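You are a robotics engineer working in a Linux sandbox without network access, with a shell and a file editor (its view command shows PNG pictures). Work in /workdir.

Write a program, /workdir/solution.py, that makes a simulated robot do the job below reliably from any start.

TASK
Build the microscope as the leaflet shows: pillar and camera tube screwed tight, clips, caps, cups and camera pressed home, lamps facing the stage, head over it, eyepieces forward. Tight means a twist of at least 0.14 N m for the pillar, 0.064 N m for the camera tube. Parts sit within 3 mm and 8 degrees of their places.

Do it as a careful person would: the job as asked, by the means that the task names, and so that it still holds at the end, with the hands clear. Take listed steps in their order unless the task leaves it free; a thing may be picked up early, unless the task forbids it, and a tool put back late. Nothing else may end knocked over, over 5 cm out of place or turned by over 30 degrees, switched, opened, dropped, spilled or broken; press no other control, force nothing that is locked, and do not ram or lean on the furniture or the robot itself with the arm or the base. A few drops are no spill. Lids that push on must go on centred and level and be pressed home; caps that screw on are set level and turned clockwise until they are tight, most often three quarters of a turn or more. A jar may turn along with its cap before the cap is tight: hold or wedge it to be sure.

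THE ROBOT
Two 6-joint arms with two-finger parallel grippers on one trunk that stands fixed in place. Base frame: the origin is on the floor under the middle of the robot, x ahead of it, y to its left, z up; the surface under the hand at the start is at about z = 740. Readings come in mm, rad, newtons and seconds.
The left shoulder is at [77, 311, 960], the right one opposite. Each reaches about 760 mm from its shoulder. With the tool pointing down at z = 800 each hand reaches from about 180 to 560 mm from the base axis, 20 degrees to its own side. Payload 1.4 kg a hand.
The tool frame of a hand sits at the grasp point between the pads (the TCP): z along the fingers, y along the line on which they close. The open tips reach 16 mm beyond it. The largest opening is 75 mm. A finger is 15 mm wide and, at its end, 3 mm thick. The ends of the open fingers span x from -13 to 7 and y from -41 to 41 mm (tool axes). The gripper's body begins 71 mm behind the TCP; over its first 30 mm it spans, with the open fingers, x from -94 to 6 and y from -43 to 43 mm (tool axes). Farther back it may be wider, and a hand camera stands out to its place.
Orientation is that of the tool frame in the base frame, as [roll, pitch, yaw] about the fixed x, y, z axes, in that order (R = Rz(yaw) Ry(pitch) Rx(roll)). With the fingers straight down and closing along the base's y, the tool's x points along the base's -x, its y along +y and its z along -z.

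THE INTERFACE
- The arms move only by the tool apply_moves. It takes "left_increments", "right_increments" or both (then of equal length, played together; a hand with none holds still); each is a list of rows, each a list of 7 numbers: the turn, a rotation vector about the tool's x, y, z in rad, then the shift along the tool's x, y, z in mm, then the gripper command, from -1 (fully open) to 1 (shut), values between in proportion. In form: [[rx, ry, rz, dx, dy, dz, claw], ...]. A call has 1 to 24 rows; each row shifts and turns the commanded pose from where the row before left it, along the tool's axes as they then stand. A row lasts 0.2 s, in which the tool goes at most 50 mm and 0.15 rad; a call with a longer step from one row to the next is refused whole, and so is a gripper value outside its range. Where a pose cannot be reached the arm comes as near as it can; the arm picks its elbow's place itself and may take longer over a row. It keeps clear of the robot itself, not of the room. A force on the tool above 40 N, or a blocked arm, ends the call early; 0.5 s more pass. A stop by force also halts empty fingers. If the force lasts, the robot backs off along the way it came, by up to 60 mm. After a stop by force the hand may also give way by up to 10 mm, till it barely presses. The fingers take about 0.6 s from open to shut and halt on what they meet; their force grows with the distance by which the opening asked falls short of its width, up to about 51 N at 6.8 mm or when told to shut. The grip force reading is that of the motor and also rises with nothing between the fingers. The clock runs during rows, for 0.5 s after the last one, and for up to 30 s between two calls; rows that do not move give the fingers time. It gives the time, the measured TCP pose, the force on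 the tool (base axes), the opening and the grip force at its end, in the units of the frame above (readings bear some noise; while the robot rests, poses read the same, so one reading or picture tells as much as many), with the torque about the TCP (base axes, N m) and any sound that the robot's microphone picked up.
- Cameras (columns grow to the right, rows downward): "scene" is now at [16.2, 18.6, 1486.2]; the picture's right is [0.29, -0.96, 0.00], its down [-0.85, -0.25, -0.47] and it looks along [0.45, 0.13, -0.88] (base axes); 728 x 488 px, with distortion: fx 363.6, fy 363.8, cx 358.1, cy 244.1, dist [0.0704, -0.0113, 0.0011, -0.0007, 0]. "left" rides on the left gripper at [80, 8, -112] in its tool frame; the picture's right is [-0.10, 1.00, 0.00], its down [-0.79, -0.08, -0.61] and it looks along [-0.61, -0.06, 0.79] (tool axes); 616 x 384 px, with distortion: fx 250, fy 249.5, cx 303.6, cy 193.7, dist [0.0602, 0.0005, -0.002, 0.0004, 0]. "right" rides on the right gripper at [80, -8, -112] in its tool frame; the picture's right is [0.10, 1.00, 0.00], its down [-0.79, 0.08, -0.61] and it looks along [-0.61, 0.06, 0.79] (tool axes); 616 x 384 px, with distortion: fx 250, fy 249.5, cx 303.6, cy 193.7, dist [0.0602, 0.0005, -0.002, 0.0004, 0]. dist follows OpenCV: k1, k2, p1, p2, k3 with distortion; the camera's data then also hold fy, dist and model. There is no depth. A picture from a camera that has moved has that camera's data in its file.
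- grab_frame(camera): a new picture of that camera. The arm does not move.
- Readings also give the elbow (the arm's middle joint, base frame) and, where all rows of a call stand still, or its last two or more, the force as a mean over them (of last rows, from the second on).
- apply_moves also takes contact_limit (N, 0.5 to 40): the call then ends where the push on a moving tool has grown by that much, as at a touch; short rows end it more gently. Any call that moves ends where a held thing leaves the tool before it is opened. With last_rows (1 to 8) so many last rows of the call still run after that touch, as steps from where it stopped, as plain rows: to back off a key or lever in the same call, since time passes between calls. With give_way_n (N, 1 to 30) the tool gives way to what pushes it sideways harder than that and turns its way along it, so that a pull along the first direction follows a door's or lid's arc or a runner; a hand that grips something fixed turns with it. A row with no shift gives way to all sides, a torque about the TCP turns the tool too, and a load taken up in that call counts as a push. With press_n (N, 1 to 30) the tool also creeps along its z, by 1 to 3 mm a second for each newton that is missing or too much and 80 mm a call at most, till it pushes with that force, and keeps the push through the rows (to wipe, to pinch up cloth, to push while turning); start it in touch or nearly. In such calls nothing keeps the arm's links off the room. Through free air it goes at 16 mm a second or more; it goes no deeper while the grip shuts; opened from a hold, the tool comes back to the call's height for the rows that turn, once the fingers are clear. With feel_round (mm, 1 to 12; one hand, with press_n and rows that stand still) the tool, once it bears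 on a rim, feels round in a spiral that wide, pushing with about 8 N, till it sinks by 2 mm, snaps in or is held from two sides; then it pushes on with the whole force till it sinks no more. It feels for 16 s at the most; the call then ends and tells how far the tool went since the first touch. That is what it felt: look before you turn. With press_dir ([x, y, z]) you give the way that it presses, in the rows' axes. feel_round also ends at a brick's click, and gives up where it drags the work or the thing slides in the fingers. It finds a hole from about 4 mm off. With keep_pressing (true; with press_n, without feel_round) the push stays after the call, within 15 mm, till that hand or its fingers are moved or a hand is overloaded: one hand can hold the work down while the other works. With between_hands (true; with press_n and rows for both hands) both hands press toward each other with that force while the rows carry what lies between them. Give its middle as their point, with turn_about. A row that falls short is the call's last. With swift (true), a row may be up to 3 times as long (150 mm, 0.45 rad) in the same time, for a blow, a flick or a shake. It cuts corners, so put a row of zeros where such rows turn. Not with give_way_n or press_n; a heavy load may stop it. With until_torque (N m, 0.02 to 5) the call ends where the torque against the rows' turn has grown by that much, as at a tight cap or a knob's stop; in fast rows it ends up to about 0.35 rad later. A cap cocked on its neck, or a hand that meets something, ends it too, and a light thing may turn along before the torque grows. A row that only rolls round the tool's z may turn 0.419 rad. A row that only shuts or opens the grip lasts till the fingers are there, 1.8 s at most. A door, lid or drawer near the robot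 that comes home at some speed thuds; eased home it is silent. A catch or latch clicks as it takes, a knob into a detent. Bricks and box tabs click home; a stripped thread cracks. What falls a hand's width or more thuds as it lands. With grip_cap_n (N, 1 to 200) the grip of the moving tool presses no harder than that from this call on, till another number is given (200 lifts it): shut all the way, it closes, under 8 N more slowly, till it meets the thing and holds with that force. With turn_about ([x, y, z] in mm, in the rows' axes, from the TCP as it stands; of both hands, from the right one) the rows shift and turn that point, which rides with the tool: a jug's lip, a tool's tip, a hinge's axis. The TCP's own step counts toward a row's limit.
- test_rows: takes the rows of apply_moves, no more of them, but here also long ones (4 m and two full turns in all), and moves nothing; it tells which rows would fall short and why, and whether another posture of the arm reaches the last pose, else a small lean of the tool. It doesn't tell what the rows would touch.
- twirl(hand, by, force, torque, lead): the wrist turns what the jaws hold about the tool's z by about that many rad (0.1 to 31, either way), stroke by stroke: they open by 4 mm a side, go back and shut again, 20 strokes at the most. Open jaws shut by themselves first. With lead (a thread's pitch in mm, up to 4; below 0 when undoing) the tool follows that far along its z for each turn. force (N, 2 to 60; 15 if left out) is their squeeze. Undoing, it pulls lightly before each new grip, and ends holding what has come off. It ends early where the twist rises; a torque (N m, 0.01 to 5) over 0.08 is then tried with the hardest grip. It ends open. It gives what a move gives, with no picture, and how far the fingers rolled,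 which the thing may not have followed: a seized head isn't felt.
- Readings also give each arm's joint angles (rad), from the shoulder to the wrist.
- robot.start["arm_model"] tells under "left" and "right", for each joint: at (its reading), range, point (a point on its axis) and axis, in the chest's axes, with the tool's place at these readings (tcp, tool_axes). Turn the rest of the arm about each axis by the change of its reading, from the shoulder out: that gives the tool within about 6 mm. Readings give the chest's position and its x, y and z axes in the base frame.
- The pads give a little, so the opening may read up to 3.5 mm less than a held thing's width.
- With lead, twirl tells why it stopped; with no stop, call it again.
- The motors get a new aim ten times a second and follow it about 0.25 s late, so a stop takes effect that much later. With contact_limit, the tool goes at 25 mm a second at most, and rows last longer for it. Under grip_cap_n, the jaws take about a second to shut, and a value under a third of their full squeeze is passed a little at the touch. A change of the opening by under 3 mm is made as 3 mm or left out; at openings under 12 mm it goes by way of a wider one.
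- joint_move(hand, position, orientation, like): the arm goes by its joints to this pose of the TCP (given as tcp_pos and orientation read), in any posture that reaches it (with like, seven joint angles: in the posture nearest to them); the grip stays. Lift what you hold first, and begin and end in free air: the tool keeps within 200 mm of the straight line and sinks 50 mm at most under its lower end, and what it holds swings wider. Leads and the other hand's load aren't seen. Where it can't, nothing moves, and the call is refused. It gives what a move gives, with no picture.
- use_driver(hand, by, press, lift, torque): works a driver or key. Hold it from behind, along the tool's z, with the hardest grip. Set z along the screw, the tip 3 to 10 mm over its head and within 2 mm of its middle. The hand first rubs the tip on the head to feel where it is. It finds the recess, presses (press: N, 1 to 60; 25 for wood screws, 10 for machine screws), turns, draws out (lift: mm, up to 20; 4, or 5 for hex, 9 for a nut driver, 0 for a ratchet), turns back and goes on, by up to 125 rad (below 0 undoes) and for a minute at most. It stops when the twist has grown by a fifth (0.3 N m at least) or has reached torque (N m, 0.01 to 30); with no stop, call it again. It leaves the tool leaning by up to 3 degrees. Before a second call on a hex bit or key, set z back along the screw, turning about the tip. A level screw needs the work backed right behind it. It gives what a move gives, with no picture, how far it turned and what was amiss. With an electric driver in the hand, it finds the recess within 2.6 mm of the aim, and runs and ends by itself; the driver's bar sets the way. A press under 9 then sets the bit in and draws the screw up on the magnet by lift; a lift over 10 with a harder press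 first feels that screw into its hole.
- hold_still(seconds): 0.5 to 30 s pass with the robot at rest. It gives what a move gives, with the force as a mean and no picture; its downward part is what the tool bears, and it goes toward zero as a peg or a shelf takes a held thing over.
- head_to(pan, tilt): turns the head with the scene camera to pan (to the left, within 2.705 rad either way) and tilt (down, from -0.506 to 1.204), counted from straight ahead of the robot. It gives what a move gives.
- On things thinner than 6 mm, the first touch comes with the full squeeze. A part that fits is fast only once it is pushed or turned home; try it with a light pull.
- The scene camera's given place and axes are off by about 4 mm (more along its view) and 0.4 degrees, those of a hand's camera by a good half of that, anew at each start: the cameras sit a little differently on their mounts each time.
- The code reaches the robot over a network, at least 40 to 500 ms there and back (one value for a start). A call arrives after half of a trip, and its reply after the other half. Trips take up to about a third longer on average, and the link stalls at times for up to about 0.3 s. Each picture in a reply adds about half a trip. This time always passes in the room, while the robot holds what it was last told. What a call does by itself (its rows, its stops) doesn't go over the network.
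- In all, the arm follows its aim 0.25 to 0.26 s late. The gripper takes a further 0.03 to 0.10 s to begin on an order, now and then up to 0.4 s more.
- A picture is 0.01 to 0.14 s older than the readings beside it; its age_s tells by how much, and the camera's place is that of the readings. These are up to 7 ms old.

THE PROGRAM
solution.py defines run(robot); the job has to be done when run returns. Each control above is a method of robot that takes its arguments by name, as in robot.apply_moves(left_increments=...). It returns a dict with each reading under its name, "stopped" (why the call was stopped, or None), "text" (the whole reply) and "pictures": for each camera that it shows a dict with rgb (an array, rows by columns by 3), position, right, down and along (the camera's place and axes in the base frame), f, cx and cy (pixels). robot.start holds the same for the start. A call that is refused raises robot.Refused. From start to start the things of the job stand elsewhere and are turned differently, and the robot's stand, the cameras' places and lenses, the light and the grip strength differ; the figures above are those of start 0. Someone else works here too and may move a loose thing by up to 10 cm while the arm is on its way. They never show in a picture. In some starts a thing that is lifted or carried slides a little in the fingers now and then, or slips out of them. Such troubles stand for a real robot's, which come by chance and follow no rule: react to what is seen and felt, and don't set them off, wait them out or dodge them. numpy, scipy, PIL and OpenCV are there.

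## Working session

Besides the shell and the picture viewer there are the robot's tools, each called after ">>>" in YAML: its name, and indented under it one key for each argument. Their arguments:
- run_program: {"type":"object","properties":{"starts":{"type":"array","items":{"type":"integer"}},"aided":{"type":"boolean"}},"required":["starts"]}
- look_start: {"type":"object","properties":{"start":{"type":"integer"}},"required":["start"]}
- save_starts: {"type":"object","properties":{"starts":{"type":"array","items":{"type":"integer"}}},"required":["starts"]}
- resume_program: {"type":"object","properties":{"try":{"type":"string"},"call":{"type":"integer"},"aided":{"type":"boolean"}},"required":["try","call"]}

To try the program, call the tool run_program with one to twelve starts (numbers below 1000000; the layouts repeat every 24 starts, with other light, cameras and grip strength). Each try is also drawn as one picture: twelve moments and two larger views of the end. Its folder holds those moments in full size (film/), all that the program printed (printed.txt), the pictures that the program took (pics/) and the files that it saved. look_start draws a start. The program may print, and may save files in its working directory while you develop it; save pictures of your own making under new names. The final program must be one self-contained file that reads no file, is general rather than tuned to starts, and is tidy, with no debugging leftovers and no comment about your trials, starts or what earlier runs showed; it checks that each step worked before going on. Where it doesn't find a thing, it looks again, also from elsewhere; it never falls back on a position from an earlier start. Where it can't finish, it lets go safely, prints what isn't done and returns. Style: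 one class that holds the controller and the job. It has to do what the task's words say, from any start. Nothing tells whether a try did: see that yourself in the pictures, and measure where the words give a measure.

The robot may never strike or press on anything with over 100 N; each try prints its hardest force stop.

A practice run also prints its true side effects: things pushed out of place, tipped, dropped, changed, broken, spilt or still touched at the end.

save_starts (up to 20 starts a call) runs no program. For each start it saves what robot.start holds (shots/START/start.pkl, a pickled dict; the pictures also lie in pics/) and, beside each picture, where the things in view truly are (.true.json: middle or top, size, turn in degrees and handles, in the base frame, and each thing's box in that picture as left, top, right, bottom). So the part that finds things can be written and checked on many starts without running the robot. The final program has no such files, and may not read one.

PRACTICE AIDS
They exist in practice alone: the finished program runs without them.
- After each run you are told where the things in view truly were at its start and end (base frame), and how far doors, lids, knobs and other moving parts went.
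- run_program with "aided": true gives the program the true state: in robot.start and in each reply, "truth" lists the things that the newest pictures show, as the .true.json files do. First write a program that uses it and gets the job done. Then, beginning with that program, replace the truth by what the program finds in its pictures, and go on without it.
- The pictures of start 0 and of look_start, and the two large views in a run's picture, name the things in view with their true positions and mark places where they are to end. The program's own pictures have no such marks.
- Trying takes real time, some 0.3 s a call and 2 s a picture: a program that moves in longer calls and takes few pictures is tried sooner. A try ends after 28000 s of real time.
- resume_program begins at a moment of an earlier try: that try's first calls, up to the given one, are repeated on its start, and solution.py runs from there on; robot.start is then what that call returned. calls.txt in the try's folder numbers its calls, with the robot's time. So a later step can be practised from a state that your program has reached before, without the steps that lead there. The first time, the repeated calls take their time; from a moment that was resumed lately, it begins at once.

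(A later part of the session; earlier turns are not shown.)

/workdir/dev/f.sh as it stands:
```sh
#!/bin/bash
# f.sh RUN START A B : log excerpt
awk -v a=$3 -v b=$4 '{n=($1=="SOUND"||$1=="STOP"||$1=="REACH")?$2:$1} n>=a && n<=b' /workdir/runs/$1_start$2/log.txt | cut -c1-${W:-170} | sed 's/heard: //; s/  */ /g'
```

```bash
cd /workdir; cat src/l_seeing.py; grep -n -A8 '"clip"' src/b_shapes.py | head -30; grep -n 'clip' src/c_parts.py
```

```text
    # ------------------------------------------------------------ looking

    def shoot(self, name):
        self.view = View(self.belief, name, Picture(self.robot.grab_frame(camera=name)["pictures"][name]))

    def look(self, name, *first, but=None):
        """Takes a picture and fits all that it shows: the base, these things, the rest. Gives each thing's share of found edges."""
        belief, held, shares = self.belief, self.belief.held(name), {}
        self.shoot(name)
        belief.distrust("scene", 0.06 * (name == "scene"))
        for finger in (0, 1) if name in SIDE and not held else ():
            self.fit(finger)
        if held in first:
            self.check_grip(held, [self.view])
        rest = sorted(belief.things, key=lambda thing: ("tray" in thing.kind, -thing.shape.radius))
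        for thing in dict.fromkeys([*belief.of("base"), *first, *rest]):
            shares[thing] = None if thing is but or thing.kind == "leaflet" or belief.pose(thing)[2, 3] < 0 else self.fit(thing)
            if shares[thing] is not None and shares[thing] < 0.4 and self.recapture(thing):
                shares[thing] = self.fit(thing)
        return shares

    def fit(self, thing, extra=None, view=None):
        view, squashed = view or self.view, thing in self.belief.of("cup") and self.belief.width.get(thing.holder, 75) < 30
        return None if squashed else self.belief.observe(view.name, view.picture, thing, extra=extra)

    def support(self, things, views, extra):
        """How many edges of these things the views show, if each may be off by a step of that covariance; and of how many."""
        fits = [fit for thing in things for view in views if (fit := self.fit(thing, extra, view))]
        return sum(count for _, count, _ in fits), sum(count / max(share, 0.01) for share, count, _ in fits)

    def recapture(self, thing):
        """Looks further afield for one of the big things when the last picture does not show it where it was."""
        belief, view, before = self.belief, self.view, thing.pose
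        if thing.seat and thing.kind in ("arm", "head"):
            return view.name in SIDE and self.retrace(thing)
        if thing.kind in HANDLES:
            return False
        found = self.refit(thing, [(doubt((n, n, 0), (0, 0, 0.4 * n)) + doubt(2, 0.5), 0.2 + n / 300) for n in (10, 35)])
        moved = np.linalg.norm(thing.pose[:3, 3] - before[:3, 3]) > 20
        if thing.kind != "base":
            return found
        belief.distrust(view.name)
        if view.name in SIDE:
            self.look("scene")
            self.view = view
        elif not found and (self.fit(thing) or 0) < 0.3 and lacks(belief, view.name, view.picture, thing):
            self.lose(thing)
        if moved or thing.lost:
            raise Trouble("the base has been moved")
        return True

    def refit(self, thing, guesses, views=None, enough=1.0):
        """Moves a thing to where the last picture or these views show it, if one of these guesses at how far it may have
        moved (a covariance, and by how much more of its edges have to be found) leads to a better fit.
        It stays where enough of its edges are found as it is."""
        belief, pose, views, best = self.belief, thing.pose, views or [self.view], (0,)
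        found, sought = self.support([thing], views, doubt(0, 0))
        for (wide, gain), view in itertools.product(guesses if found < enough * sought else (), views):
            fit = self.fit(thing, wide, view)
            if fit:
                belief.loosen(thing, doubt(0, 0), fit[2])
                count, total = self.support([thing], views, wide / 100)
                thing.pose, share = pose, count / max(total, 1)
                if share - gain > max(found / sought, 0.55 - gain, best[0]) and count > 0.3 * thing.shape.radius:
                    best = share - gain, wide, fit[2]
        if best[0]:
            self.note("MOVED", thing.kind, found / sought, best[0], best[2])
            belief.loosen(thing, best[1] / 2, best[2])
        return best[0] > 0

    def retrace(self, part, yaws=np.arange(-8, 9) * 9 * DEG):
        """Turns a seated part by the one of these angles at which the last picture shows it, with what it bears,
        clearly better than as it is; a head may also have swung with its arm. Tells whether there is such an angle."""
        bearer, merits = part.holder, []
        poses, swings = (part.pose, bearer.pose), np.array([-11, -7, -3.5, 3.5, 7, 11]) * DEG if part.kind == "head" else ()
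        turns = [(0, 0), *((abs(turn) * turn, turn) for turn in swings), *((yaw, 0) for yaw in yaws)]
        for turn in turns:
            part.pose, bearer.pose = map(about_z, poses, turn)
            borne = [thing for thing in self.belief.things if thing.holder is part]
            found, sought = np.add(self.support([part], [self.view], doubt(1 + 0.5 * bool(turn[1]), (0.3, 0.3, 4))),
                                   self.support(borne, [self.view], doubt(1 + 0.05 * part.shape.radius, (0.3, 0.3, 4))))
            merits.append(found / (sought + 0.2 * part.shape.radius))
            if merits[0] > 0.6:
                break
        (part.pose, bearer.pose), best = poses, np.argmax(merits)
        self.note("retrace", part.kind, merits[0], merits[best], np.degrees(turns[best]))
        if merits[best] > max(merits[0] + 0.12, 0.5):
            self.unsettle(part, 5, turns[best][0])
            self.unsettle(bearer, 1, turns[best][1])
        elif merits[0] > 0.45:
            self.unsettle(part, 4)
        return merits[best] > 0.5

    def bearing(self, part):
        """Finds which way a seated clip or lamp faces, trying all round. Tells whether the last picture shows that:
        it has to look down on the part."""
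        if angle(self.belief.pose(part)[:3, 3] - self.view.picture.read[:3, 3], -Z) > 65 * DEG:
            return False
        turn = self.blade_turn(part) if part.kind == "clip" else self.lamp_turn(part)
        if turn is not None:
            self.unsettle(part, 2 if part.kind == "clip" else 4, turn)
        return turn is not None

    def blade_turn(self, clip):
        merits = blade_merits(self.belief, self.view.name, self.view.picture, clip)
        turns = wrap(YAWS - self.yaw(clip, clip.seat))
        best = np.argmax(merits + 3 * np.exp(-(turns / (8 * DEG)) ** 2))
        near = wrap(YAWS - YAWS[best])
        weights = np.maximum(merits - 0.6 * merits[best], 0) * (np.abs(near) < 9 * DEG)
        self.note("blade", merits[np.abs(turns).argmin()], merits[best], YAWS[best] / DEG, turns[best] / DEG, self.spy_on(clip))
        return turns[best] + near @ weights / weights.sum() if merits[best] > 7.5 else None

    def lamp_turn(self, lamp):
        pose, turns, merits = lamp.pose, np.arange(40) * 9 * DEG, []
        for turn in turns:
            lamp.pose = about_z(pose, turn)
            found, sought = self.support([lamp], [self.view], doubt(0.7, (1, 1, 4)))
            merits.append(1.7 * found - 0.7 * sought)
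        lamp.pose, best = pose, np.argmax(merits)
        self.note("bearing", merits[0], merits[best], turns[best] / DEG)
        return turns[best] * (merits[best] > merits[0] + 5) if merits[best] > 14 else None

    def check_grip(self, part, views):
        """Follows a held part if these views show that it has slid or turned between the pads."""
        belief, small = self.belief, part.shape.radius < 45
        belief.loosen(part, belief.in_grip(part, (0.2, 0.05, 0.2), (0.25, 0.25 + 1.5 * (part.kind == "clip"), 0.25), 1))
        self.refit(part, [(belief.in_grip(part, (shift, 0.2, shift), (0.5, turn + 4 * small, 0.5), roll), gain)
                          for shift, turn, roll, gain in ((0.7, 6, 12, 0.07), (2, 4, 4, 0.1), (6, 12, 12, 0.15))],
                   views, 1 if part.kind in ("clip", "lamp") else 0.6)

    def review(self, hand, *targets, wide=True):
        """Checks before a close move that the loose things still lie where they lay."""
        belief = self.belief
        for name in ("scene", hand) if wide else (hand,):
            shares = self.look(name, *targets * (name == hand))
            self.note("review", name, [shares[thing] for thing in targets])
            for thing, share in shares.items():
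                close = name == hand and thing in targets
                if thing.holder is not None or thing.kind == "base" or share is None or share > (0.5 if close else 0.35):
                    continue
                beside = name == hand and thing.kind in HANDLES and np.linalg.norm((belief.pose(targets[0]) - thing.pose)[:3, 3]) < 90
                if (close or beside) and self.refit(thing, [(doubt((6, 6, 0.5), (2, 2, 12)), 0.2), (doubt(6, 12), 0.25)]):
                    self.fit(thing)
                elif (close and share < 0.27 and len(belief.failed) < 3) or lacks(belief, name, self.view.picture, thing):
                    self.lose(thing)
                    if not belief.held(hand) or thing.shape.radius > 45:
                        raise Trouble(f"the {thing.kind} has been moved")
        return shares[targets[0]]

    def lose(self, thing):
        """From now on a thing has to be looked for, first where it was last."""
        thing.last = apply(self.belief.pose(thing), thing.shape.middle) * [1, 1, 0] + TABLE * Z
        thing.clues = [thing.last]
        self.belief.place(thing, NOWHERE)

    def vantage(self, hand, targets, distance, rises=(35, 90), avoid=()):
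        """Brings a hand's camera to where it sees some points from about this far, across the lines of sight to avoid.

        Gives its line of sight, or None if there is no such place."""
        belief, count, targets = self.belief, 6000, np.reshape(targets, (-1, 3))
        space, random = Space(belief, hand), self.random
        far, rise = distance * random.uniform(0.8, 1.9, count), random.uniform(*rises, count) * DEG
        sight = spin(2, random.uniform(-math.pi, math.pi, count)) @ spin(1, math.pi / 2 + rise)
        axes = sight @ spin(2, random.uniform(-math.pi, math.pi, count)) @ spin(1, random.uniform(9, 27, count) * DEG)
        eyes = targets.mean(0) - far[:, None] * sight[..., 2]
        postures = space.postures(frames(eyes - axes @ [80, 0, -112], axes))
        merit = -np.abs(np.log(far / distance)) * 3 - 0.15 * np.linalg.norm(postures - belief.posture(hand), axis=1)
        merit -= 2 * np.maximum(1.1 - postures[:, 2], 0)
        if len(avoid):
            merit -= 2.5 * ((sight[..., 2] @ np.transpose(avoid)) ** 2).max(1)
        order = np.argsort(-merit)
        order = order[space.slack(postures[order]) > 0.12]
        if len(order):
            order = order[np.minimum(*space.clearance(postures[order], belief.width[hand], self.load(hand))) > 22]
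        scene = [solid for solid in belief.scene(OTHER[hand]) if solid[0].distance(apply(inverse(solid[1]), targets)).min() > 3]
        for i in order[:60]:
            blocked = cast(scene, frame(eyes[i]), unit(targets - eyes[i]))[0] < np.linalg.norm(targets - eyes[i], axis=1) - 8
            merit[i] -= 4 * np.mean(blocked)
        for i in sorted(order[:60], key=lambda i: -merit[i])[:5]:
            if self.route(hand, postures[i]):
                self.travel(hand, postures[i])
                return sight[i, :, 2]
        return None

    def tour(self, views, spots, distance):
        """Adds a view of each hand's spots to the views, from a side that they do not yet show it from."""
        belief = self.belief
        belief.floor = TABLE + max([0] + [thing.shape.high[2] - thing.shape.low[2] + 10 for thing in belief.things if thing.lost])
        try:
            for hand in SIDE:
                for spot in spots[hand]:
                    sights = [spot - view.picture.read[:3, 3] for view in views]
                    known = [unit(sight) for sight in sights if np.linalg.norm(sight) < 1.5 * distance]
                    if self.vantage(hand, spot, distance, (45, 90), known) is not None:
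                        self.look(hand)
                        views.append(self.view)
                self.park(hand)
        finally:
            belief.floor = TABLE

    def sweep(self, views, things, *merits):
        """Places those of these things that are lost, the plainest first."""
        belief, arms = self.belief, self.belief.arms()
        for least in merits:
            lost = [thing for thing in things if thing.lost]
            for view in views if lost else ():
                view.prepare(belief)
            belief.recall(arms)
            for thing in lost:
                merit = find(belief, views, thing, least)
                self.note("find", thing.kind, least, merit, not thing.lost, thing.sure)

    def search(self, everywhere):
        """Looks for the lost things, from afar near their last places or everywhere, then closely where it is in doubt."""
        belief, lost = self.belief, [thing for thing in self.belief.things if thing.lost]
        for hand in SIDE:
            self.park(hand)
        self.look("scene")
        views, base = [self.view], belief.of("base")[0]
        self.sweep(views, belief.of("base", "wide tray", "small tray"), 0.6)
        spots = self.shared([clue for thing in lost for clue in thing.clues[:1] * 3])
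        (near, right), (_, left) = belief.mat
        for hand, edge in (("left", left - 150), ("right", right + 150)) if everywhere else ():
            middle = np.append(belief.mat.mean(0), TABLE) if base.lost else base.pose[:3, 3]
            inner = (edge + middle[1]) / 2 + 45 * SIDE[hand]
            grid = [(near + 370, inner), (near + 370, edge), (near + 110, edge), (near + 110, inner)]
            spots[hand] = [middle, middle + 30 * unit([-2, SIDE[hand], 0]), *(np.append(spot, TABLE) for spot in grid),
                           middle - 150 * X, middle]
        self.tour(views, spots, 280)
        self.look("scene")
        views[0] = self.view
        if everywhere:
            belief.mat = find_mat(self.view.picture, belief.camera("scene", self.view.picture)[0])[0]
        self.sweep(views, lost, 1.15, 0.95, 0.75)
        doubtful = [thing for thing in lost if thing.kind in HANDLES and (thing.lost or not thing.sure or thing.kind in ("clip", "lamp"))]
        self.tour(views, self.shared([clue for thing in doubtful for clue in thing.clues[:1 + thing.lost] * 2]), 150)
        for thing in doubtful:
            belief.place(thing, NOWHERE)
        self.sweep(views, lost, 1.15, 0.95, 0.75)

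    @staticmethod
    def shared(spots):
        """Shares spots out to the hands on whose side they lie."""
        return {hand: [spot for spot in spots if SIDE[hand] * spot[1] >= 0] for hand in SIDE}

    def survey(self):
        """Parks the arms and finds the mat and the leaflet."""
        belief = self.belief
        for hand in SIDE:
            self.follow(hand, [PARK])
        for _ in range(3):
            self.look("scene")
            picture = self.view.picture
            belief.mat, whole = find_mat(picture, picture.read)
            if whole:
                break
            sight = np.append(belief.mat.mean(0), TABLE) - picture.read[:3, 3]
            self.take(self.robot.head_to(pan=math.atan2(sight[1], sight[0]), tilt=min(angle(sight, Z) - math.pi / 2, 1.2)))
        belief.place(belief.of("leaflet")[0], find_leaflet(picture, picture.read, belief.mat))

33:    "clip": Shape(
```

```bash
cd /workdir/dev; S=330 C=4 python show.py 038_start145 '332:clip*.8' '334:clip*.8' '340:clip*.8' '344:clip*.8' '239:clip*.8' '212:clip*.8' '230:clip*.8' '282:clip*.8'; cat show.py
```

```text
"show.py RUN call[:kind] ... -> tmp/m.png (crops round the kind, or whole)"
import sys,os,glob,pickle,importlib.util
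from lib import *
import lib; sys.modules['prog']=lib
def undump(f):
    u=pickle.Unpickler(open(f,'rb')); u.persistent_load=lambda k:SHAPES[k]; return u.load()
def seen(run,n):
    name,rgb,K,D,read,B=undump(f'{run}/seen/{n}.pkl'); p=Picture(dict(rgb=rgb,f=K[0,0],fy=K[1,1],cx=K[0,2],cy=K[1,2],dist=D,position=read[:3,3],right=read[:3,0],down=read[:3,1],along=read[:3,2])); return name,p,B
def rundir(a): return sorted(glob.glob('/workdir/runs/*'))[-1] if a=='-' else glob.glob('/workdir/runs/*'+a)[-1]
if __name__=='__main__':
    run=rundir(sys.argv[1]); ims=[]; S=int(os.environ.get('S',330))
    for a in sys.argv[2:]:
        n,_,k=a.partition(':'); name,p,B=seen(run,n); C=B.camera(name,p)[0]; sc=B.scene(); raw=k.endswith('!'); k=k.rstrip('!'); z=1
        if '*' in k: k,z=k.split('*'); z=float(z)
        if k:
            ts=[t for t in B.things if t.kind==k]; c=apply(B.pose(name),np.zeros(3)) if name in SIDE else C[:3,3]; t=min(ts,key=lambda t:np.linalg.norm(B.pose(t)[:3,3]-c))
            m=apply(inverse(C)@B.pose(t),t.shape.middle); u=p.project(m); r=z*(t.shape.radius+14)*p.lens[0,0]/m[2]; box=(u[0]-r,u[1]-r,u[0]+r,u[1]+r)
            im=overlay(p,C,sc,[] if raw else range(len(B.things)),zoom=S/2/r,box=box,flip=name!='scene')
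        else: im=overlay(p,C,sc,[] if raw else range(len(B.things)),zoom=1,flip=name!='scene')
        cv2.putText(im,n,(3,14),0,0.5,(0,255,255),1); ims.append(im)
    mont(ims,'/workdir/tmp/m.png',min(len(ims),int(os.environ.get('C',4))))
```

View /workdir/tmp/m.png

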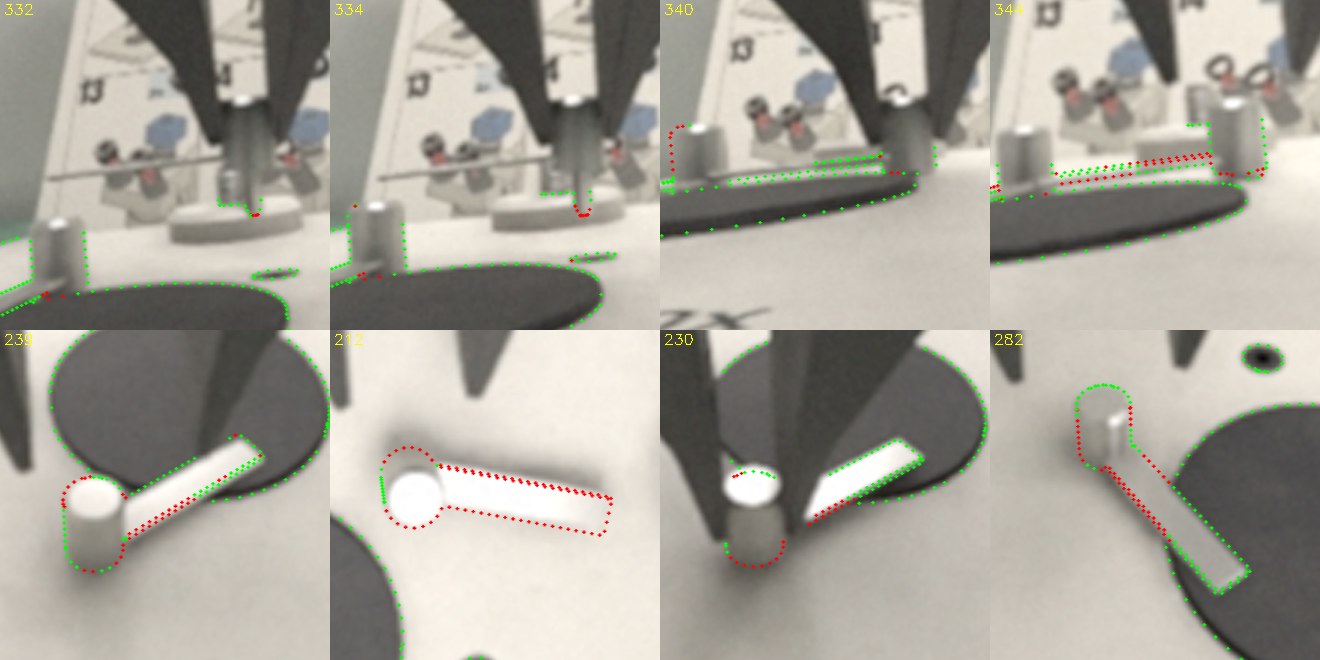

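```bash
cd /workdir; sed -n 28,45p src/b_shapes.py; cat src/c_parts.py | sed -n 1,95p; grep -n -B2 -A32 'def blade_merits' src/i_finder.py; grep -n -A22 'def lacks' src/i_finder.py
```

```text
class Shape:
    """Gives a thing's outlines as seen from any point, what rays meet on it and how far points are from it."""

    def __init__(self, *pieces, bores=(), spacing=2.5):
        self.bores = bores
        self.lathes = [piece[1:] for piece in pieces if piece[0] == "lathe"]
        self.templates = {}
        cones, self.solids, rims, flanks, ridges, cloud = [], [], [], [], [], []
        for piece in pieces:
            if piece[0] == "lathe":
                self._add_lathe(*piece[1:], spacing, cones, rims, flanks, cloud)
            else:
                self._add_solid(*piece[1:], spacing, ridges, cloud)
        self.cones = np.array(cones).reshape(-1, 11)
        self.rims = np.concatenate(rims) if rims else np.zeros((0, 6))
        self.flanks = np.concatenate(flanks) if flanks else np.zeros((0, 8))
        self.ridges = np.concatenate(ridges) if ridges else np.zeros((0, 13))
# ---------------------------------------------------------------- the kit

DECK = 22.0
TUBE_AXIS = np.array([0, -math.sin(30 * DEG), math.cos(30 * DEG)])


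def ring(inner, outer, height, material, at=(0, 0, 0)):
    return lathe([(r, z, material) for r, z in ((inner, 0), (outer, 0), (outer, height), (inner, height), (inner, 0))], at)


def socket(x, y, mouth, bore):
    section = [(0, 0), (mouth, 0), (mouth, DECK), (bore, DECK - 2), (bore, DECK - 10), (0, DECK - 10)]
    return lathe([(r, z, BLACK) for r, z in section], (x, y, 0))


def post(x, y, radius, bore, height):
    return lathe([(0, 0, TRAY), (radius, 0, TRAY), (radius, height, TRAY), (bore, height, TRAY), (bore, 6, TRAY),
                  (0, 6, TRAY)], (x, y, 0))


SOCKETS = [(x, 10, 4.4, 2.2) for x in (-22, 22)] + [(x, 22, 6.4, 4.2) for x in (-64, 64)]
GOOSENECK = [(0, 0, 24.5), (0, -0.3, 45.6), (0, -6, 56.7), (0, -20.7, 61.1)]
SHAPES = {
    "base": Shape(
        block((-85, -110, 0), (85, 110, DECK), WHITE), *(socket(*s) for s in SOCKETS),
        lathe([(0, 0, WHITE), (30.3, 0, WHITE), (30.3, DECK, BLACK), (30.2, DECK - 3.5, BLACK), (20.1, DECK - 3.5, WHITE),
               (20.1, DECK - 6.5, WHITE), (13.8, DECK - 6.5, CREAM), (0, DECK - 6.5, CREAM)], (0, -30, 0)),
        lathe([(0, DECK, WHITE), (18, DECK, WHITE), (18, 30, WHITE), (4.2, 30, METAL), (4.2, 40.5, METAL), (0, 40.5, METAL)],
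              (0, 75, 0)),
        bores=[s[:3] for s in SOCKETS] + [(0, -30, 30.2)]),
    "filter": Shape(rod((0, 0, 0), (0, 0, 3), 20, BLUE)),
    "plate": Shape(rod((0, 0, 0), (0, 0, 5), 30, BLACK)),
    "clip": Shape(
        lathe([(r, z, METAL) for r, z in ((0, -8.3), (0.8, -8.3), (1.6, -6.4), (1.6, 0), (5.25, 0), (5.25, 13.2), (4.2, 14.2),
                                          (0, 14.2))]),
        block((-3.6, -38.5, 2.3), (3.6, -4.5, 3.6), METAL), spacing=1.5),
    "lamp": Shape(
        lathe([(0, -11, METAL), (3, -11, METAL), (4, -9.5, METAL), (4, 0, BLACK), (7.3, 0, BLACK), (7.3, 20.5, BLACK),
               (5.2, 24.5, BLACK), (0, 24.5, BLACK)]),
        *(rod(a, b, 2.4, METAL) for a, b in zip(GOOSENECK, GOOSENECK[1:])),
        lathe([(0, 0, BLACK), (4.8, 0, BLACK), (8.5, 6.4, BLACK), (8.5, 20.5, BLACK), (7.3, 20.5, CREAM), (0, 20.5, CREAM)],
              (0, -15.2, 59.7), (0, -math.cos(32 * DEG), -math.sin(32 * DEG))), spacing=2),
    "pillar": Shape(lathe([(r, z, METAL) for r, z in ((0, 13), (4.3, 13), (4.3, 0), (11, 0), (11, 148.8), (9, 150.8),
                                                      (7.2, 150.8), (7.2, 158), (0, 158))])),
    "sleeve": Shape(ring(11.5, 16, 70, BLACK)),
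    "arm": Shape(
        ring(11.8, 22.2, 46, WHITE), ring(27, 34.2, 17.5, WHITE, (0, -105.5, 0)),
        block((-17, -58.5, 0), (17, -14, 46), WHITE, 1), block((-15, -76.5, 0), (15, -56, 17.6), WHITE, 1),
        *(lathe([(0, 17, BLACK), (14.35, 17, BLACK), (14.35, 31, BLACK), (13.3, 32, BLACK), (0, 32, BLACK)],
                (0, -39.4, 26.7), way * X) for way in (1, -1))),
    "cap": Shape(lathe([(r, z, BLACK) for r, z in ((0, 8), (7.3, 8), (7.3, 0), (13, 0), (13, 12.2), (11.1, 16), (0, 16))]),
                 spacing=2),
    "head": Shape(
        lathe([(0, -33, BLACK), (20.5, -33, BLACK), (25, -23, BLACK), (25, 0, WHITE), (32, 0, WHITE), (32, 6, WHITE),
               (29.4, 11, BLACK), (29.4, 23, WHITE), (29.4, 27.4, WHITE), (0, 27.4, WHITE)]),
        block((-28, -26, 27.4), (28, 32, 61), WHITE, 3), block((-45, -56.5, 30), (45, -20.5, 56.5), WHITE, 3),
        lathe([(0, 61, METAL), (10, 61, METAL), (10, 67.5, METAL), (7.2, 67.5, BLACK), (0, 67.5, BLACK)], (0, 8, 0)),
        *(lathe([(r, z, BLACK) for r, z in ((0, -42), (15, -42), (15, 0), (12, 0), (12, -21), (0, -21))],
                (x, -56.4, 82.7), TUBE_AXIS) for x in (-28, 28))),
    "tube": Shape(lathe([(0, 10, BLACK), (10, 10, METAL), (10, 0, METAL), (15, 0, METAL), (15, 13.4, BLACK),
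                         (15, 27.1, METAL), (15, 32.1, METAL), (14, 33.1, METAL), (10.2, 33.1, BLACK), (10.2, 39.3, BLACK),
                         (0, 39.3, BLACK)]), spacing=2),
    "camera": Shape(
        block((-19, -19, 6), (19, 19, 36), BLUE, 2.3), ring(10.4, 15, 6, BLACK), rod((0, 0, 35), (0, 0, 36.1), 9, BLACK),
        spacing=2),
    "eyepiece": Shape(lathe([(0, -19.5, METAL), (11.3, -19.5, METAL), (11.3, 0, BLACK), (14.5, 0, BLACK), (14.5, 23.3, BLACK),
                             (12.5, 23.3, BLACK), (12.5, 26.4, BLACK), (11.2, 27.9, BLACK), (10.2, 27.9, WHITE),
                             (7.1, 27.9, BLACK), (0, 27.9, BLACK)]), spacing=2),
    "cup": Shape(lathe([(r, z, BLACK) for r, z in ((12.4, 0), (15.8, 0), (16.9, 13.5), (12.4, 13.5), (10, 6), (12.4, 5),
                                                   (12.4, 0))]), spacing=2),
    "wide tray": Shape(
        block((-120, -70, 0), (180, 70, 4.5), TRAY), rod((0, 0, 4.5), (0, 0, 14), 15, TRAY),
        rod((-80, 0, 4.5), (-80, 0, 14), 12, TRAY), post(71, 12, 7, 3, 19), post(116, 12, 7, 3, 19),
        post(159, 52, 9.5, 4.6, 21), post(159, -27, 9.5, 4.6, 21), spacing=4),
    "small tray": Shape(block((-170, -68, 0), (40, 52, 4.5), TRAY), ring(26, 32, 42, TRAY, (-100, 0, 0)), spacing=4),
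    "leaflet": Shape(solid([(x, y, z) for x, z in ((0, 0), (190, 243), (196, 240), (196, 0)) for y in (-218, 218)], NOTHING), spacing=10),
}
WEIGHTS = {"head": 0.78, "arm": 0.4, "pillar": 0.27, "sleeve": 0.06, "tube": 0.07, "camera": 0.07, "eyepiece": 0.06, "lamp": 0.03}


def finger(way):
    cuts = [[(x, way * y, z) for x in (7.5, back) for y in (inner, outer)] for z, back, inner, outer in FINGER_SECTIONS]
    return Shape(solid(cuts[0] + cuts[1], HAND), solid(cuts[1] + cuts[2], HAND), solid(sum(cuts[2:], []), HAND), spacing=2)


FINGER_SECTIONS = [(16.2, -3, 0, 3), (-9, -24, 0.1, 6.8), (-36, -58, 2.3, 18.1), (-50, -93, 3.5, 24), (-68, -93, 4.5, 24)]
FINGERS = {way: finger(way) for way in (1, -1)}
GRIPPER = Shape(block((-94, -52, -101), (6, 52, -71), NOTHING), block((-2, -64, -72), (9, 64, -59), NOTHING),
                rod((-44, 0, -100), (-44, 0, -200), 38, NOTHING), block((-10, -14, -140), (98, 14, -127), NOTHING), spacing=50)
LINKS = [Shape(rod((0, 0, -45), (0, 0, length + 45), 52, NOTHING), spacing=50) for length in (264, 252, 74)]
BENCH = Shape(block((0, -600, 0), (1100, -45, 25), NOTHING), block((450, -600, 0), (1100, -60, 120), NOTHING), spacing=50)
TRUNK = Shape(block((-200, -405, 815), (157, 405, 897), NOTHING), rod((0, 0, 897), (0, 0, 1400), 35, NOTHING),
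              *(rod((60, y, 897), (60, y, 1000), 55, NOTHING) for y in (300, -300)), spacing=50)


335-
336-
337:def blade_merits(belief, name, picture, clip):
338-    """How plainly a picture shows the two edges of a seated clip's blade at each of YAWS.
339-
340-    Only those stretches count that lie against one plain face of the stage."""
341-    scene, camera = belief.scene(), belief.camera(name, picture)[0]
342-    scene[belief.things.index(clip)] = POST, belief.pose(clip)
343-    stage = inverse(camera) @ belief.pose(clip.holder)
344-    level = stage @ frame(clip.pose[:3, 3] + 3.2 * Z)
345-    grid = apply(level, np.mgrid[-45:46:1.5, -45:46:1.5, :1].reshape(3, -1).T)
346-    depth, material, _ = cast(scene, camera, unit(grid))
347-    flat = np.abs(apply(inverse(stage), unit(grid) * depth[:, None])[:, 2] - DECK) < 2.8
348-    material = np.where(flat & picture.contains(picture.project(grid), 2), material, -1).reshape(61, 61)
349-    plain = (minimum_filter(material, 3) == maximum_filter(material, 3)) & (material >= 0)
350-    spots = np.mgrid[-8:-38:-1, -6.5:6.6:0.5, :1].reshape(3, -1).T[:, [1, 0, 2]] @ spin(2, YAWS).swapaxes(1, 2)
351-    grey = picture.sample(picture.project(apply(level, spots))).mean(-1).reshape(len(YAWS), 30, 27)
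352-    plain = plain[tuple(np.rint(spots[..., :2] / 1.5 + 30).astype(int).transpose(2, 0, 1))].reshape(grey.shape)
353-    slopes = (grey[..., 3:] - grey[..., :-3]) / (0.05 * (grey[..., 3:] + grey[..., :-3]) + 6)
354-    slopes = np.abs(uniform_filter1d(slopes, 5, axis=1))
355-    edges = np.clip((np.array([slopes[..., 3:7].max(-1), slopes[..., -7:-3].max(-1)]) - 0.15) / 0.6, 0, 1) - 0.2
356-    seen = np.array([plain[..., 5:8].all(-1), plain[..., -8:-5].all(-1)])
357-    return (edges * seen).sum((0, 2)) / 4 + (edges.min(0) * seen.all(0)).sum(1) / 2
358-
359-
360-TRACE = []
361-
362-
320:def lacks(belief, name, picture, thing):
321-    """Whether a picture has the colours of what lies behind a thing rather than the thing's own."""
322-    scene, camera, index = belief.scene(), belief.camera(name, picture)[0], belief.things.index(thing)
323-    inside = apply(inverse(camera) @ scene[index][1], Stencil.of(thing.kind)[0].points[:100])
324-    pixels, (_, material, owner) = picture.project(inside), cast(scene, camera, unit(inside))
325-    behind = cast(scene[:index] + scene[index + 1:], camera, unit(inside))[1]
326-    seen = (owner == index) & picture.contains(pixels, 3) & (inside[:, 2] > 20) & (behind < HAND) & (behind != material)
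327-    if seen.sum() < 30:
328-        return False
329-    tint = tints(picture.sample(pixels[None, seen])[0], belief.greens[name])
330-    own, other = (likeness(tint, *TINTS[which[seen]].swapaxes(0, 1)) for which in (material, behind))
331-    return np.mean(other > own + 8) > 0.6
332-
333-
334-POST, YAWS = Shape(rod((0, 0, 0), (0, 0, 14.2), 5.8, METAL)), np.arange(-90, 90) * 2 * DEG
335-
336-
337-def blade_merits(belief, name, picture, clip):
338-    """How plainly a picture shows the two edges of a seated clip's blade at each of YAWS.
339-
340-    Only those stretches count that lie against one plain face of the stage."""
341-    scene, camera = belief.scene(), belief.camera(name, picture)[0]
342-    scene[belief.things.index(clip)] = POST, belief.pose(clip)
```

```bash
cd /workdir; for s in 120 128 137; do echo "=== $s"; W=150 dev/f.sh 038 $s 160 800 | grep -v -E 'review scene|held |find |SAVED|leaned|SEARCH |poised|push|watch|dipped|review (left|right) \((0\.[6-9])' | head -75; done
```

```text
=== 120
160 confirm plate 0.87 [0.1 0.3 0. ] tilt 0.16 yaw 0.00 ~[0. 0. 0.] t0/0 y-91.0 z760.0
163 bedded [-0.3 0. 0.2] 0.74 ~[-0.9 -0.4 -0. ] t1/0 y-89.0 z761.0
163 == DONE plate 
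163 plan clip 11.73 ((left 22.63) (left 60.00))
179 STRAINED (1.00 23.00 -0.00 -67.00 0.00 0.00)
185 grasp clip [4.0 0.6 0.9|-0.0 -0.6 -0.1] 9.70 10.80
198 down [-1.8 0.3 0.2|0.3 0.7 -0.1]
201 review left (0.59) ~[-1. -0.8 -0.8] t90/90 y-1.0 z745.0
201 plan clip 11.05 ((left 2.45) (left 59.99))
205 review left (0.54) ~[-1.4 -0.8 -0.9] t90/90 y-1.0 z745.0
207 review left (0.55) ~[-1.5 -0.7 -0.9] t90/90 y-1.0 z745.0
216 grasp clip [0.0 -0.2 -0.5|-0.2 0.1 -0.2] 9.70 10.80
218 review left (0.57) ~[-1.4 -1.1 -2. ] t90/89 y179.0 z773.0
222 review left (0.51) ~[-2.2 -1.7 -1.7] t91/90 y180.0 z768.0
227 down [-2.6 1.6 1.3|0.8 1.0 -0.2]
230 review left (0.54) ~[-1.6 -0.1 -0.7] t90/90 y-5.0 z745.0
230 plan clip 10.96 ((left 2.45) (left 59.99))
234 review left (0.57) ~[-1.6 -0.2 -0.7] t90/90 y-5.0 z745.0
236 review left (0.54) ~[-1.7 -0.2 -0.7] t90/90 y-5.0 z745.0
244 grasp clip [-0.1 0.1 -0.1|0.5 0.6 -0.1] 9.40 10.80
246 MOVED clip 0.28 0.54 [0.7 -1.7 9.2|-4.3 -36.7 -1.1]
254 down [-2.1 1.8 -0.4|0.4 0.6 0.3]
257 review left (0.49) ~[-1.1 -3.8 10.1] t88/90 y119.0 z745.0
257 MOVED clip 0.48 0.50 [-0.4 -1.5 -2.8|16.0 -13.7 2.0]
257 TROUBLE the clip could not be laid down flat
279 SEARCHED () MB 298
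279 plan clip 10.79 ((left 2.45) (right 59.99))
295 grasp clip [-0.7 0.5 -0.0|0.2 0.4 -0.1] 9.70 10.80
308 down [-1.3 0.9 1.8|0.6 0.8 0.1]
311 review left (0.54) ~[-2.1 -2.4 -0.7] t90/90 y29.0 z745.0
311 plan clip 8.06 ((right 59.98))
330 grasp clip [-1.6 -0.1 -1.0|-0.1 0.2 -0.1] 9.70 10.80
332 MOVED clip 0.19 0.73 [-1.6 3.5 2.1|1.9 0.2 -1.8]
336 review right (None 0.80) ~[-0.2 -0.6 0.2] t0/4 y-158.0 z784.0
392 confirm clip 0.73 [ 0. -0.3 0.9] tilt 2.19 yaw -75.25 ~[0. 0. 0.] t0/0 y-91.0 z760.0
396 blade 16.82 20.52 -78.00 -2.75 ~[-0.7 0.1 -0.3] t2/0 y-168.0 z766.0
396 confirm clip 0.38 [ 0. -0.3 0.9] tilt 2.18 yaw -78.22
396 stroke clip left [78.2 0. ] 1.00 6.03 [0. 0. 9.5]
405 review left (0.57) ~[-0.1 0.3 -0.5] t2/0 y-168.0 z766.0
412 grasp clip [-0.4 0.0 -0.6|0.4 0.7 -0.0] 9.40 10.80
413 swivel [78.4 0. ] [78.2 0. ] 0.04
415 blade 10.22 13.42 2.00 2.21 ~[-0.5 0.2 -0. ] t2/1 y-90.0 z766.0
 SOUND 420 snap snap
424 blade 14.80 15.24 4.00 2.24 ~[-0.4 -0.4 -0.3] t0/0 y-90.0 z765.0
424 confirm clip 0.75 [ 0. 0.1 -0. ] tilt 1.22 yaw 0.39
424 == DONE clip 
424 plan clip 14.47 ((left 59.98))
429 review left (0.45) ~[-3.2 2.3 -0.2] t91/90 y94.0 z745.0
442 grasp clip [-1.2 -0.5 -1.4|0.1 -0.1 -0.1] 0.00 10.80
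444 TROUBLE the clip is not in the grip
467 SEARCHED () MB 459
467 plan clip 15.17 ((left 12.55) (left 59.98))
483 STRAINED (7.00 29.00 15.00 -85.00 4.00 11.00)
485 grasp clip [1.9 1.7 -1.7|0.7 -0.8 -0.5] 9.70 10.80
496 down [-2.2 2.1 -0.9|0.4 0.6 -0.1]
499 plan clip 8.95 ((left 59.98))
515 grasp clip [0.5 -0.2 -0.2|-0.2 -0.0 -0.2] 9.70 10.80
517 MOVED clip 0.66 0.72 [0.1 1.7 5.1|1.0 -14.9 0.9]
521 review left (None 0.86) ~[-3.3 -0.5 -0.3] t0/5 y-170.0 z785.0
554 confirm clip 0.79 [ 0.1 -0.3 0.5] tilt 2.33 yaw -75.68 ~[0. 0. 0.] t0/0 y-91.0 z760.0
557 blade 0.23 10.11 -80.00 -4.32 ~[-2.1 0. -0.6] t2/0 y-170.0 z766.0
557 confirm clip 0.39 [ 0.1 -0.3 0.5] tilt 2.33 yaw -80.65
557 stroke clip left [80.6 0. ] 1.00 14.27 [0. 0. 9.5]
561 review left (0.42) ~[-2.4 0.1 -0.6] t2/0 y-170.0 z766.0
563 review left (0.44) ~[-2.4 -0.1 -0.4] t2/0 y-170.0 z766.0
566 grasp clip [-0.5 -0.2 -0.6|0.3 0.6 -0.1] 9.40 10.80
567 swivel [75.8 0. ] [75.6 0. ] 0.06
569 blade 11.96 14.41 -4.00 -3.84 ~[-1.1 -1. -0. ] t2/1 y-93.0 z766.0
 SOUND 573 snap snap
577 blade 13.88 14.06 -4.00 -1.66 ~[-0.8 -0.3 -0.3] t0/0 y-93.0 z765.0
577 confirm clip 0.69 [ 0. -0. -0.1] tilt 0.58 yaw -2.02
577 == DONE clip 
580 == END
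=== 128
208 confirm plate 0.85 [-0.2 0.6 1. ] tilt 5.61 yaw 0.00 ~[0. 0. 0.] t0/0 y-88.0 z760.0
208 stamp left 15.00
217 nudged (7.66 1.45)
220 nudged (4.47 1.55)
223 nudged (5.91 1.76)
226 nudged (5.89 1.87)
229 confirm plate 0.87 [ 0. -0.8 -0.2] tilt 0.17 yaw 0.00 ~[0. 0. 0.] t0/0 y-88.0 z760.0
232 bedded [ 0.1 -1. 0.1] 0.45 ~[-0.9 -0.3 -0.2] t0/0 y-180.0 z761.0
232 == DONE plate 
232 plan clip 7.36 ((left 37.49))
252 grasp clip [-0.4 0.2 -1.6|0.1 -0.0 0.2] 9.40 10.80
258 review left (0.33 0.82) ~[-0.8 0.1 -0.3] t0/20 y-116.0 z786.0
286 MOVED clip 0.28 0.49 [-3.7 -5.7 0.9|-9.3 5.8 3.9] ~[0. 0. 0.] t0/0 y-88.0 z760.0
292 STRAINED (-2.00 47.00 7.00 -35.00 11.00 -9.00)
293 TROUBLE something is in the way of the clip
299 MOVED clip 0.43 0.73 [1.3 0.7 -6.6|16.0 24.8 5.8]
 REACH 302 ["left hand out of reach, approached as far as the arm can: row 2 (row 2: the arm would meet the robot's body; short by 5.0 mm and 0.017 
302 TROUBLE in recovery the left arm stopped: out of reach
312 down [-4.1 0.5 -0.4|-0.0 1.1 0.2]
315 review left (0.33) ~[ 1.2 -1.8 3.7] t54/90 y-148.0 z745.0
315 TROUBLE in recovery the clip could not be laid down flat
337 SEARCHED () MB 334
337 plan clip 9.44 ((left 44.99))
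357 grasp clip [-1.3 -0.9 -2.2|0.1 0.2 -0.5] 9.40 10.80
371 down [-0.3 -0.5 0.5|0.0 -0.1 -0.1]
374 plan clip 10.11 ((left 44.98))
379 review left (0.57) ~[-3.9 -2.8 -0.7] t91/90 y-62.0 z745.0
381 review left (0.57) ~[-3.9 -2.7 -0.7] t91/90 y-62.0 z745.0
394 grasp clip [0.3 -0.4 0.8|0.1 -0.1 0.2] 9.40 10.80
400 review left (0.14 0.82) ~[-0.8 0.6 2.5] t0/1 y124.0 z783.0
406 MOVED clip 0.22 0.45 [-2.9 4.6 0.7|-10.4 -2.0 17.2] ~[0. 0. 0.] t0/0 y-88.0 z760.0
414 STRAINED (-1.00 12.00 21.00 12.00 -66.00 -0.00)
415 TROUBLE something is in the way of the clip
423 review left (0.59) ~[1.1 4.8 9. ] t67/80 y-1.0 z767.0
428 down [-0.7 0.5 2.6|0.0 0.6 0.1]
431 review left (0.33) ~[ 5.1 4.3 10.1] t64/90 y-151.0 z745.0
431 TROUBLE in recovery the clip could not be laid down flat
452 SEARCHED () MB 334
452 plan clip 9.76 ((left 59.95))
452 room cup 1
459 review left (0.54) ~[-2.3 0.6 -0.3] t1/0 y158.0 z747.0
467 grasp cup [-0.3 -0.1 -0.2|-0.1 0.1 -0.0] 21.70 32.90
469 review left (None) ~[-1.5 1.2 -0.6] t1/1 y155.0 z770.0
473 review left (None) ~[-1.5 -0.5 -2.3] t0/0 y135.0 z770.0
476 down [-1.0 0.1 -1.3|-0.0 0.1 -0.1]
479 plan clip 13.07 ((left 2.45) (left 59.95))
495 grasp clip [0.4 0.4 -0.9|-0.1 0.2 0.2] 9.40 10.80
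497 MOVED clip 0.59 0.60 [-0.4 -0.1 7.2|-2.0 29.4 -3.5]
504 down [-2.7 0.7 -0.5|0.3 0.7 0.1]
507 TROUBLE the clip could not be laid down flat
529 SEARCHED () MB 334
529 plan clip 11.35 ((left 2.45) (left 59.94))
550 grasp clip [1.1 -0.5 0.0|-0.1 -0.3 0.2] 9.40 10.80
552 MOVED clip 0.33 0.65 [-0.3 -0.4 8.4|17.8 25.6 -0.6]
560 down [-0.8 -0.1 -1.3|0.0 -0.0 0.1]
563 review left (0.52) ~[-1.4 -3.1 8.5] t84/90 y150.0 z745.0
563 TROUBLE the clip could not be laid down flat
584 SEARCHED () MB 334
584 plan clip 12.20 ((left 59.92))
605 grasp clip [-0.9 -0.6 -0.7|-0.2 0.4 -0.1] 9.40 10.80
607 MOVED clip 0.13 0.68 [-2.9 -3.1 -1.4|8.6 -5.8 0.6]
611 review left (0.38 0.85) ~[-2.7 0.4 0.3] t1/1 y174.0 z785.0
631 confirm clip 0.70 [-0.2 -0.2 0.8] tilt 1.64 yaw -89.55 ~[0. 0. 0.] t0/0 y-88.0 z760.0
634 blade 17.87 18.51 -92.00 -2.45 ~[-1.5 1.1 -0.4] t2/0 y178.0 z766.0
634 confirm clip 0.54 [-0. -0.3 0.7] tilt 1.04 yaw -94.29
634 stroke clip left [94.3 0. ] 1.00 29.54 [-0. 0. 9.5]
639 review left (0.31) ~[-0.2 1. -0.6] t1/0 y178.0 z766.0
641 review left (0.29) ~[-0.2 1. -0.6] t1/0 y178.0 z766.0
648 grasp clip [0.3 0.1 -0.8|-0.1 0.9 -0.2] 9.40 10.80
649 swivel [94.9 0. ] [95.1 0. ] 0.00
651 blade 4.34 5.72 2.00 1.81 ~[-1.6 0.7 -1.3] t1/2 y-86.0 z767.0
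 SOUND 656 snap snap
660 blade 4.26 7.36 4.00 3.81 ~[-0.5 0.7 -0.3] t0/0 y-86.0 z765.0
660 confirm clip 0.64 [-0.1 0. -0. ] tilt 0.42 yaw 1.32
663 blade 7.28 7.94 4.00 2.67 ~[-0.5 0.4 -0.4] t0/0 y-86.0 z765.0
=== 137
161 nudged (6.09 2.95)
164 MOVED small tray 0.34 0.47 [2.0 3.0 1.0|-0.3 -0.2 0.2]
164 confirm plate 0.85 [-0.1 -0.1 0.2] tilt 2.59 yaw 0.00 ~[0. 0. 0.] t0/0 y-90.0 z760.0
167 bedded [-0.4 0. 1.2] 5.73 ~[-2.1 1.6 -1. ] t6/3 y171.0 z763.0
167 stamp left 0.00
173 nudged (7.07 1.79)
176 nudged (-0.44 2.32)
179 nudged (4.80 2.61)
182 nudged (6.21 1.70)
185 confirm plate 0.87 [ 0.3 -0.7 -0.1] tilt 0.61 yaw 0.00 ~[0. 0. 0.] t0/0 y-90.0 z760.0
188 bedded [ 0.3 -0.9 -0. ] 0.90 ~[-0.9 0.8 -0.3] t1/0 y172.0 z761.0
188 == DONE plate 
188 plan clip 11.10 ((left 2.45) (left 59.99))
192 review left (0.58) ~[-1.3 0.2 -0.7] t92/90 y49.0 z745.0
196 review left (0.59) ~[-1.4 0.1 -0.7] t92/90 y49.0 z745.0
207 grasp clip [0.4 0.1 -0.7|0.2 -0.2 -0.1] 9.30 10.80
209 review left (0.55) ~[-0.5 -0.4 -2. ] t91/89 y-134.0 z773.0
220 down [0.5 -1.2 2.0|-0.7 0.0 0.1]
223 plan clip 5.63 ((left 59.99))
243 grasp clip [-1.9 -0.3 -1.9|-0.1 0.0 0.0] 9.30 10.80
245 MOVED clip 0.13 0.66 [-0.7 -8.5 0.9|-5.0 2.8 0.1]
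249 review left (None 0.81) ~[0.5 1.7 0.1] t0/4 y-150.0 z785.0
269 confirm clip 0.76 [ 0.1 -0.2 0.9] tilt 1.63 yaw -60.02 ~[0. 0. 0.] t0/0 y-90.0 z760.0
272 blade 22.93 23.40 -58.00 2.02 ~[-0.3 0.6 -0.7] t2/0 y-148.0 z766.0
272 confirm clip 0.53 [ 0.1 -0.2 0.9] tilt 0.89 yaw -56.95
272 stroke clip left [56.9 0. ] 1.00 15.67 [-0. 0. 9.5]
276 review left (0.41) ~[-1.3 0.1 -0.7] t1/0 y-148.0 z766.0
278 review left (0.27) ~[-1.3 0.1 -0.7] t1/0 y-148.0 z766.0
287 grasp clip [-0.1 0.1 -0.2|-0.2 0.5 0.1] 9.60 10.80
288 swivel [56.9 0. ] [56.8 0. ] 0.06
290 blade 9.77 12.20 2.00 2.09 ~[-0.9 0.2 -0.5] t1/2 y-89.0 z766.0
 SOUND 295 snap snap
299 blade 10.13 12.21 2.00 1.17 ~[-0.6 -0.2 -0.3] t0/0 y-89.0 z765.0
299 confirm clip 0.69 [-0. 0. -0.] tilt 0.52 yaw 0.52
299 == DONE clip 
299 plan clip inf ()
299 room sleeve 1
312 grasp sleeve [-0.2 -0.2 -0.3|-0.3 0.6 -0.1] 30.60 32.00
324 down [0.5 -0.9 0.5|-0.3 -0.0 0.1]
327 plan clip 21.02 ((left 45.05) (left 59.99))
333 review left (0.44) ~[ 0.8 3.4 -1.3] t91/90 y17.0 z745.0
335 review left (0.39) ~[ 0.8 3.4 -1.3] t91/90 y17.0 z745.0
344 grasp clip [-1.0 0.3 -1.4|0.0 -0.1 0.1] 15.00 10.80
346 TROUBLE the clip is not in the grip
368 SEARCHED () MB 379
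368 plan clip 20.54 ((left 37.49))
372 review left (0.28) ~[ 0.2 3.2 -0.7] t90/90 y18.0 z745.0
376 review left (0.27) ~[ 0.2 3.2 -0.7] t90/90 y18.0 z745.0
376 TROUBLE the clip has been moved
399 SEARCHED () MB 379
399 plan clip 21.58 ((left 37.48))
403 review left (0.35) ~[ 0.6 3.2 -0.7] t90/90 y18.0 z745.0
407 review left (0.19) ~[ 0.6 3.2 -0.6] t90/90 y18.0 z745.0
407 TROUBLE the clip has been moved
432 SEARCHED () MB 379
432 plan clip 29.36 ((left 45.05) (left 59.97))
436 review left (0.59) ~[ 0.2 2.9 -0.7] t91/90 y18.0 z745.0
439 review left (0.38) ~[ 0.2 2.9 -0.7] t91/90 y18.0 z745.0
459 grasp clip [-0.1 0.4 1.6|0.4 0.5 0.4] 9.30 10.80
461 review left (0.24) ~[-3.6 -4.9 -2.3] t88/90 y162.0 z769.0
472 down [0.9 -2.6 2.7|-0.8 -0.3 -0.2]
475 plan clip 8.15 ((left 59.96))
496 grasp clip [0.4 0.4 -0.9|0.2 -0.0 -0.1] 9.30 10.80
498 MOVED clip 0.10 0.74 [-0.5 -4.7 -0.9|-1.0 -3.8 -1.4]
502 review left (None 0.85) ~[1.2 1.3 0.4] t0/7 y-157.0 z786.0
587 confirm clip 0.74 [ 0.2 -0.2 0.4] tilt 1.89 yaw -75.96 ~[0. 0. 0.] t0/0 y-90.0 z760.0
590 blade -2.32 5.61 -70.00 5.96 ~[ 3. 1.1 -1.1] t2/0 y-156.0 z766.0
590 confirm clip 0.38 [ 0.2 -0.2 0.4] tilt 1.89 yaw -75.96
590 TROUBLE the clip does not sit in its place
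616 SEARCHED (clip[-92. 470. -18.]) MB 379
616 plan clip inf ()
616 room lamp 1
639 grasp lamp [-1.5 -1.7 -1.2|-0.9 0.4 -0.2] 13.50 14.60
650 down [-1.1 1.2 -0.0|0.6 0.0 0.1]
653 review left (0.37) ~[3.8 3.3 7.3] t108/90 y-89.0 z748.0
```

```bash
cd /workdir; for s in 124; do echo "=== $s"; W=170 dev/f.sh 038 $s 150 420 | grep -v -E 'review scene|held |find |SAVED|leaned|SEARCH |push|review (left|right) \((0\.[6-9])' | head -90; done
```

```text
=== 124
151 dipped 3.50 [-2. 1.8 4.6]
153 watch (0.69 0.85) (0.73 0.81) [-1.3 2.4 4.4] ~[-0.7 -1.5 -0.8] t1/1 y-173.0 z766.0
158 confirm plate 0.86 [-0.2 1.1 1.2] tilt 4.45 yaw 0.00 ~[0. 0. 0.] t0/0 y-176.0 z760.0
158 stamp left 45.00
166 nudged (-0.59 0.32)
 STOP 169 stopped in row 4 (left hand): the force on the tool passed its limit at 40 N (the readings are from after the stop); the commanded pose is now the measured on
169 TROUBLE the left arm stopped: stopped in row 4 (left hand): the force on the tool passed its limit at 40 N (the readings are from after the stop); the commanded pose 
174 stamp left 45.00
178 review left (0.45) ~[ 0.4 -0.6 0.7] t4/0 y-173.0 z761.0
184 nudged (0.22 -0.50)
187 nudged (0.68 0.00)
190 nudged (-0.60 1.40)
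193 nudged (-0.11 0.37)
196 confirm plate 0.87 [ 0.4 0. -0.1] tilt 0.75 yaw 0.00 ~[0. 0. 0.] t0/0 y-176.0 z760.0
199 bedded [ 0.7 -0.2 0. ] 1.02 ~[-0.9 1. -0.2] t1/0 y-173.0 z761.0
199 == DONE plate 
199 plan clip 6.36 ((left 59.99))
215 grasp clip [-0.3 0.3 0.1|-0.2 0.3 -0.1] 9.60 10.80
217 MOVED wide tray 0.39 0.46 [1.9 -0.3 1.4|-0.2 -0.3 0.3]
221 review left (None 0.83) ~[-1.3 0.7 0.6] t0/2 y143.0 z785.0
226 MOVED clip 0.40 0.51 [-2.5 0.6 0.1|5.4 10.4 1.4] ~[0. 0. 0.] t0/0 y-176.0 z760.0
226 watch (0.82 0.51) (0.83 0.85) [ 5.2 -2.5 12.7] ~[-3.8 2.8 -0.6] t13/2 y142.0 z778.0
230 STRAINED (13.00 79.00 -12.00 -121.00 10.00 10.00)
231 poised [0. 0.] [3.4 0.3 -4.4|-0.5 -2.3 -0.3]
235 dipped 8.30 [ 2.9 0.9 15.4]
244 MOVED clip 0.58 0.59 [0.3 -0.4 0.0|-4.3 -7.3 -1.5] ~[0. 0. 0.] t0/0 y-176.0 z760.0
244 watch (None 0.67) (0.85 0.83) [ 0.7 1.8 19.1] ~[-3.6 2.5 -0.7] t8/9 y140.0 z784.0
250 poised [0. 0.] [0.6 -0.2 1.3|-0.1 -0.3 -0.1]
254 dipped 8.30 [-2.2 0.6 8.7]
261 MOVED clip 0.54 0.57 [-0.7 -0.5 9.1|8.0 14.7 -0.5] ~[0. 0. 0.] t0/0 y-176.0 z760.0
261 watch (None 0.72) (0.73 0.83) [ 2.1 -1.4 20.3] ~[-5.2 1.2 8.7] t17/1 y141.0 z776.0
263 STRAINED (2.00 104.00 -31.00 -102.00 32.00 -23.00)
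264 poised [0. 0.] [5.3 -11.3 -43.3|-1.8 -0.7 -2.0]
264 TROUBLE something is in the way of the clip
272 MOVED clip 0.36 0.70 [-3.0 -2.6 -5.7|16.7 -5.3 0.5]
279 down [-2.7 0.4 -0.7|0.5 0.7 -0.1]
285 plan clip 11.82 ((left 59.98))
303 grasp clip [-0.7 0.1 0.3|0.1 0.3 -0.3] 11.10 10.80
308 review left (None 0.61) ~[ 157.5 -239.5 17.5] t5/90 y137.0 z745.0
313 MOVED base 0.33 0.55 [-2.0 -6.7 0.0|-0.4 0.1 -0.8]
315 watch (0.76 None) (0.47 None) [ 7. -19.9 -1.1] ~[344.5 -57.2 18.5] t4/90 y140.0 z745.0
315 STRAINED (-12.00 11.00 -25.00 -43.00 21.00 2.00)
316 poised [0. 0.] [8.7 -21.9 13.1|-2.6 -3.0 -3.0]
316 TROUBLE something is in the way of the clip
323 TROUBLE in recovery the wide tray has been moved
328 SEARCHED (wide tray LOST) MB 323
372 SEARCHED (wide tray LOST) MB 323
 SOUND 391 thud thud
419 SEARCHED (wide tray LOST) MB 323
```

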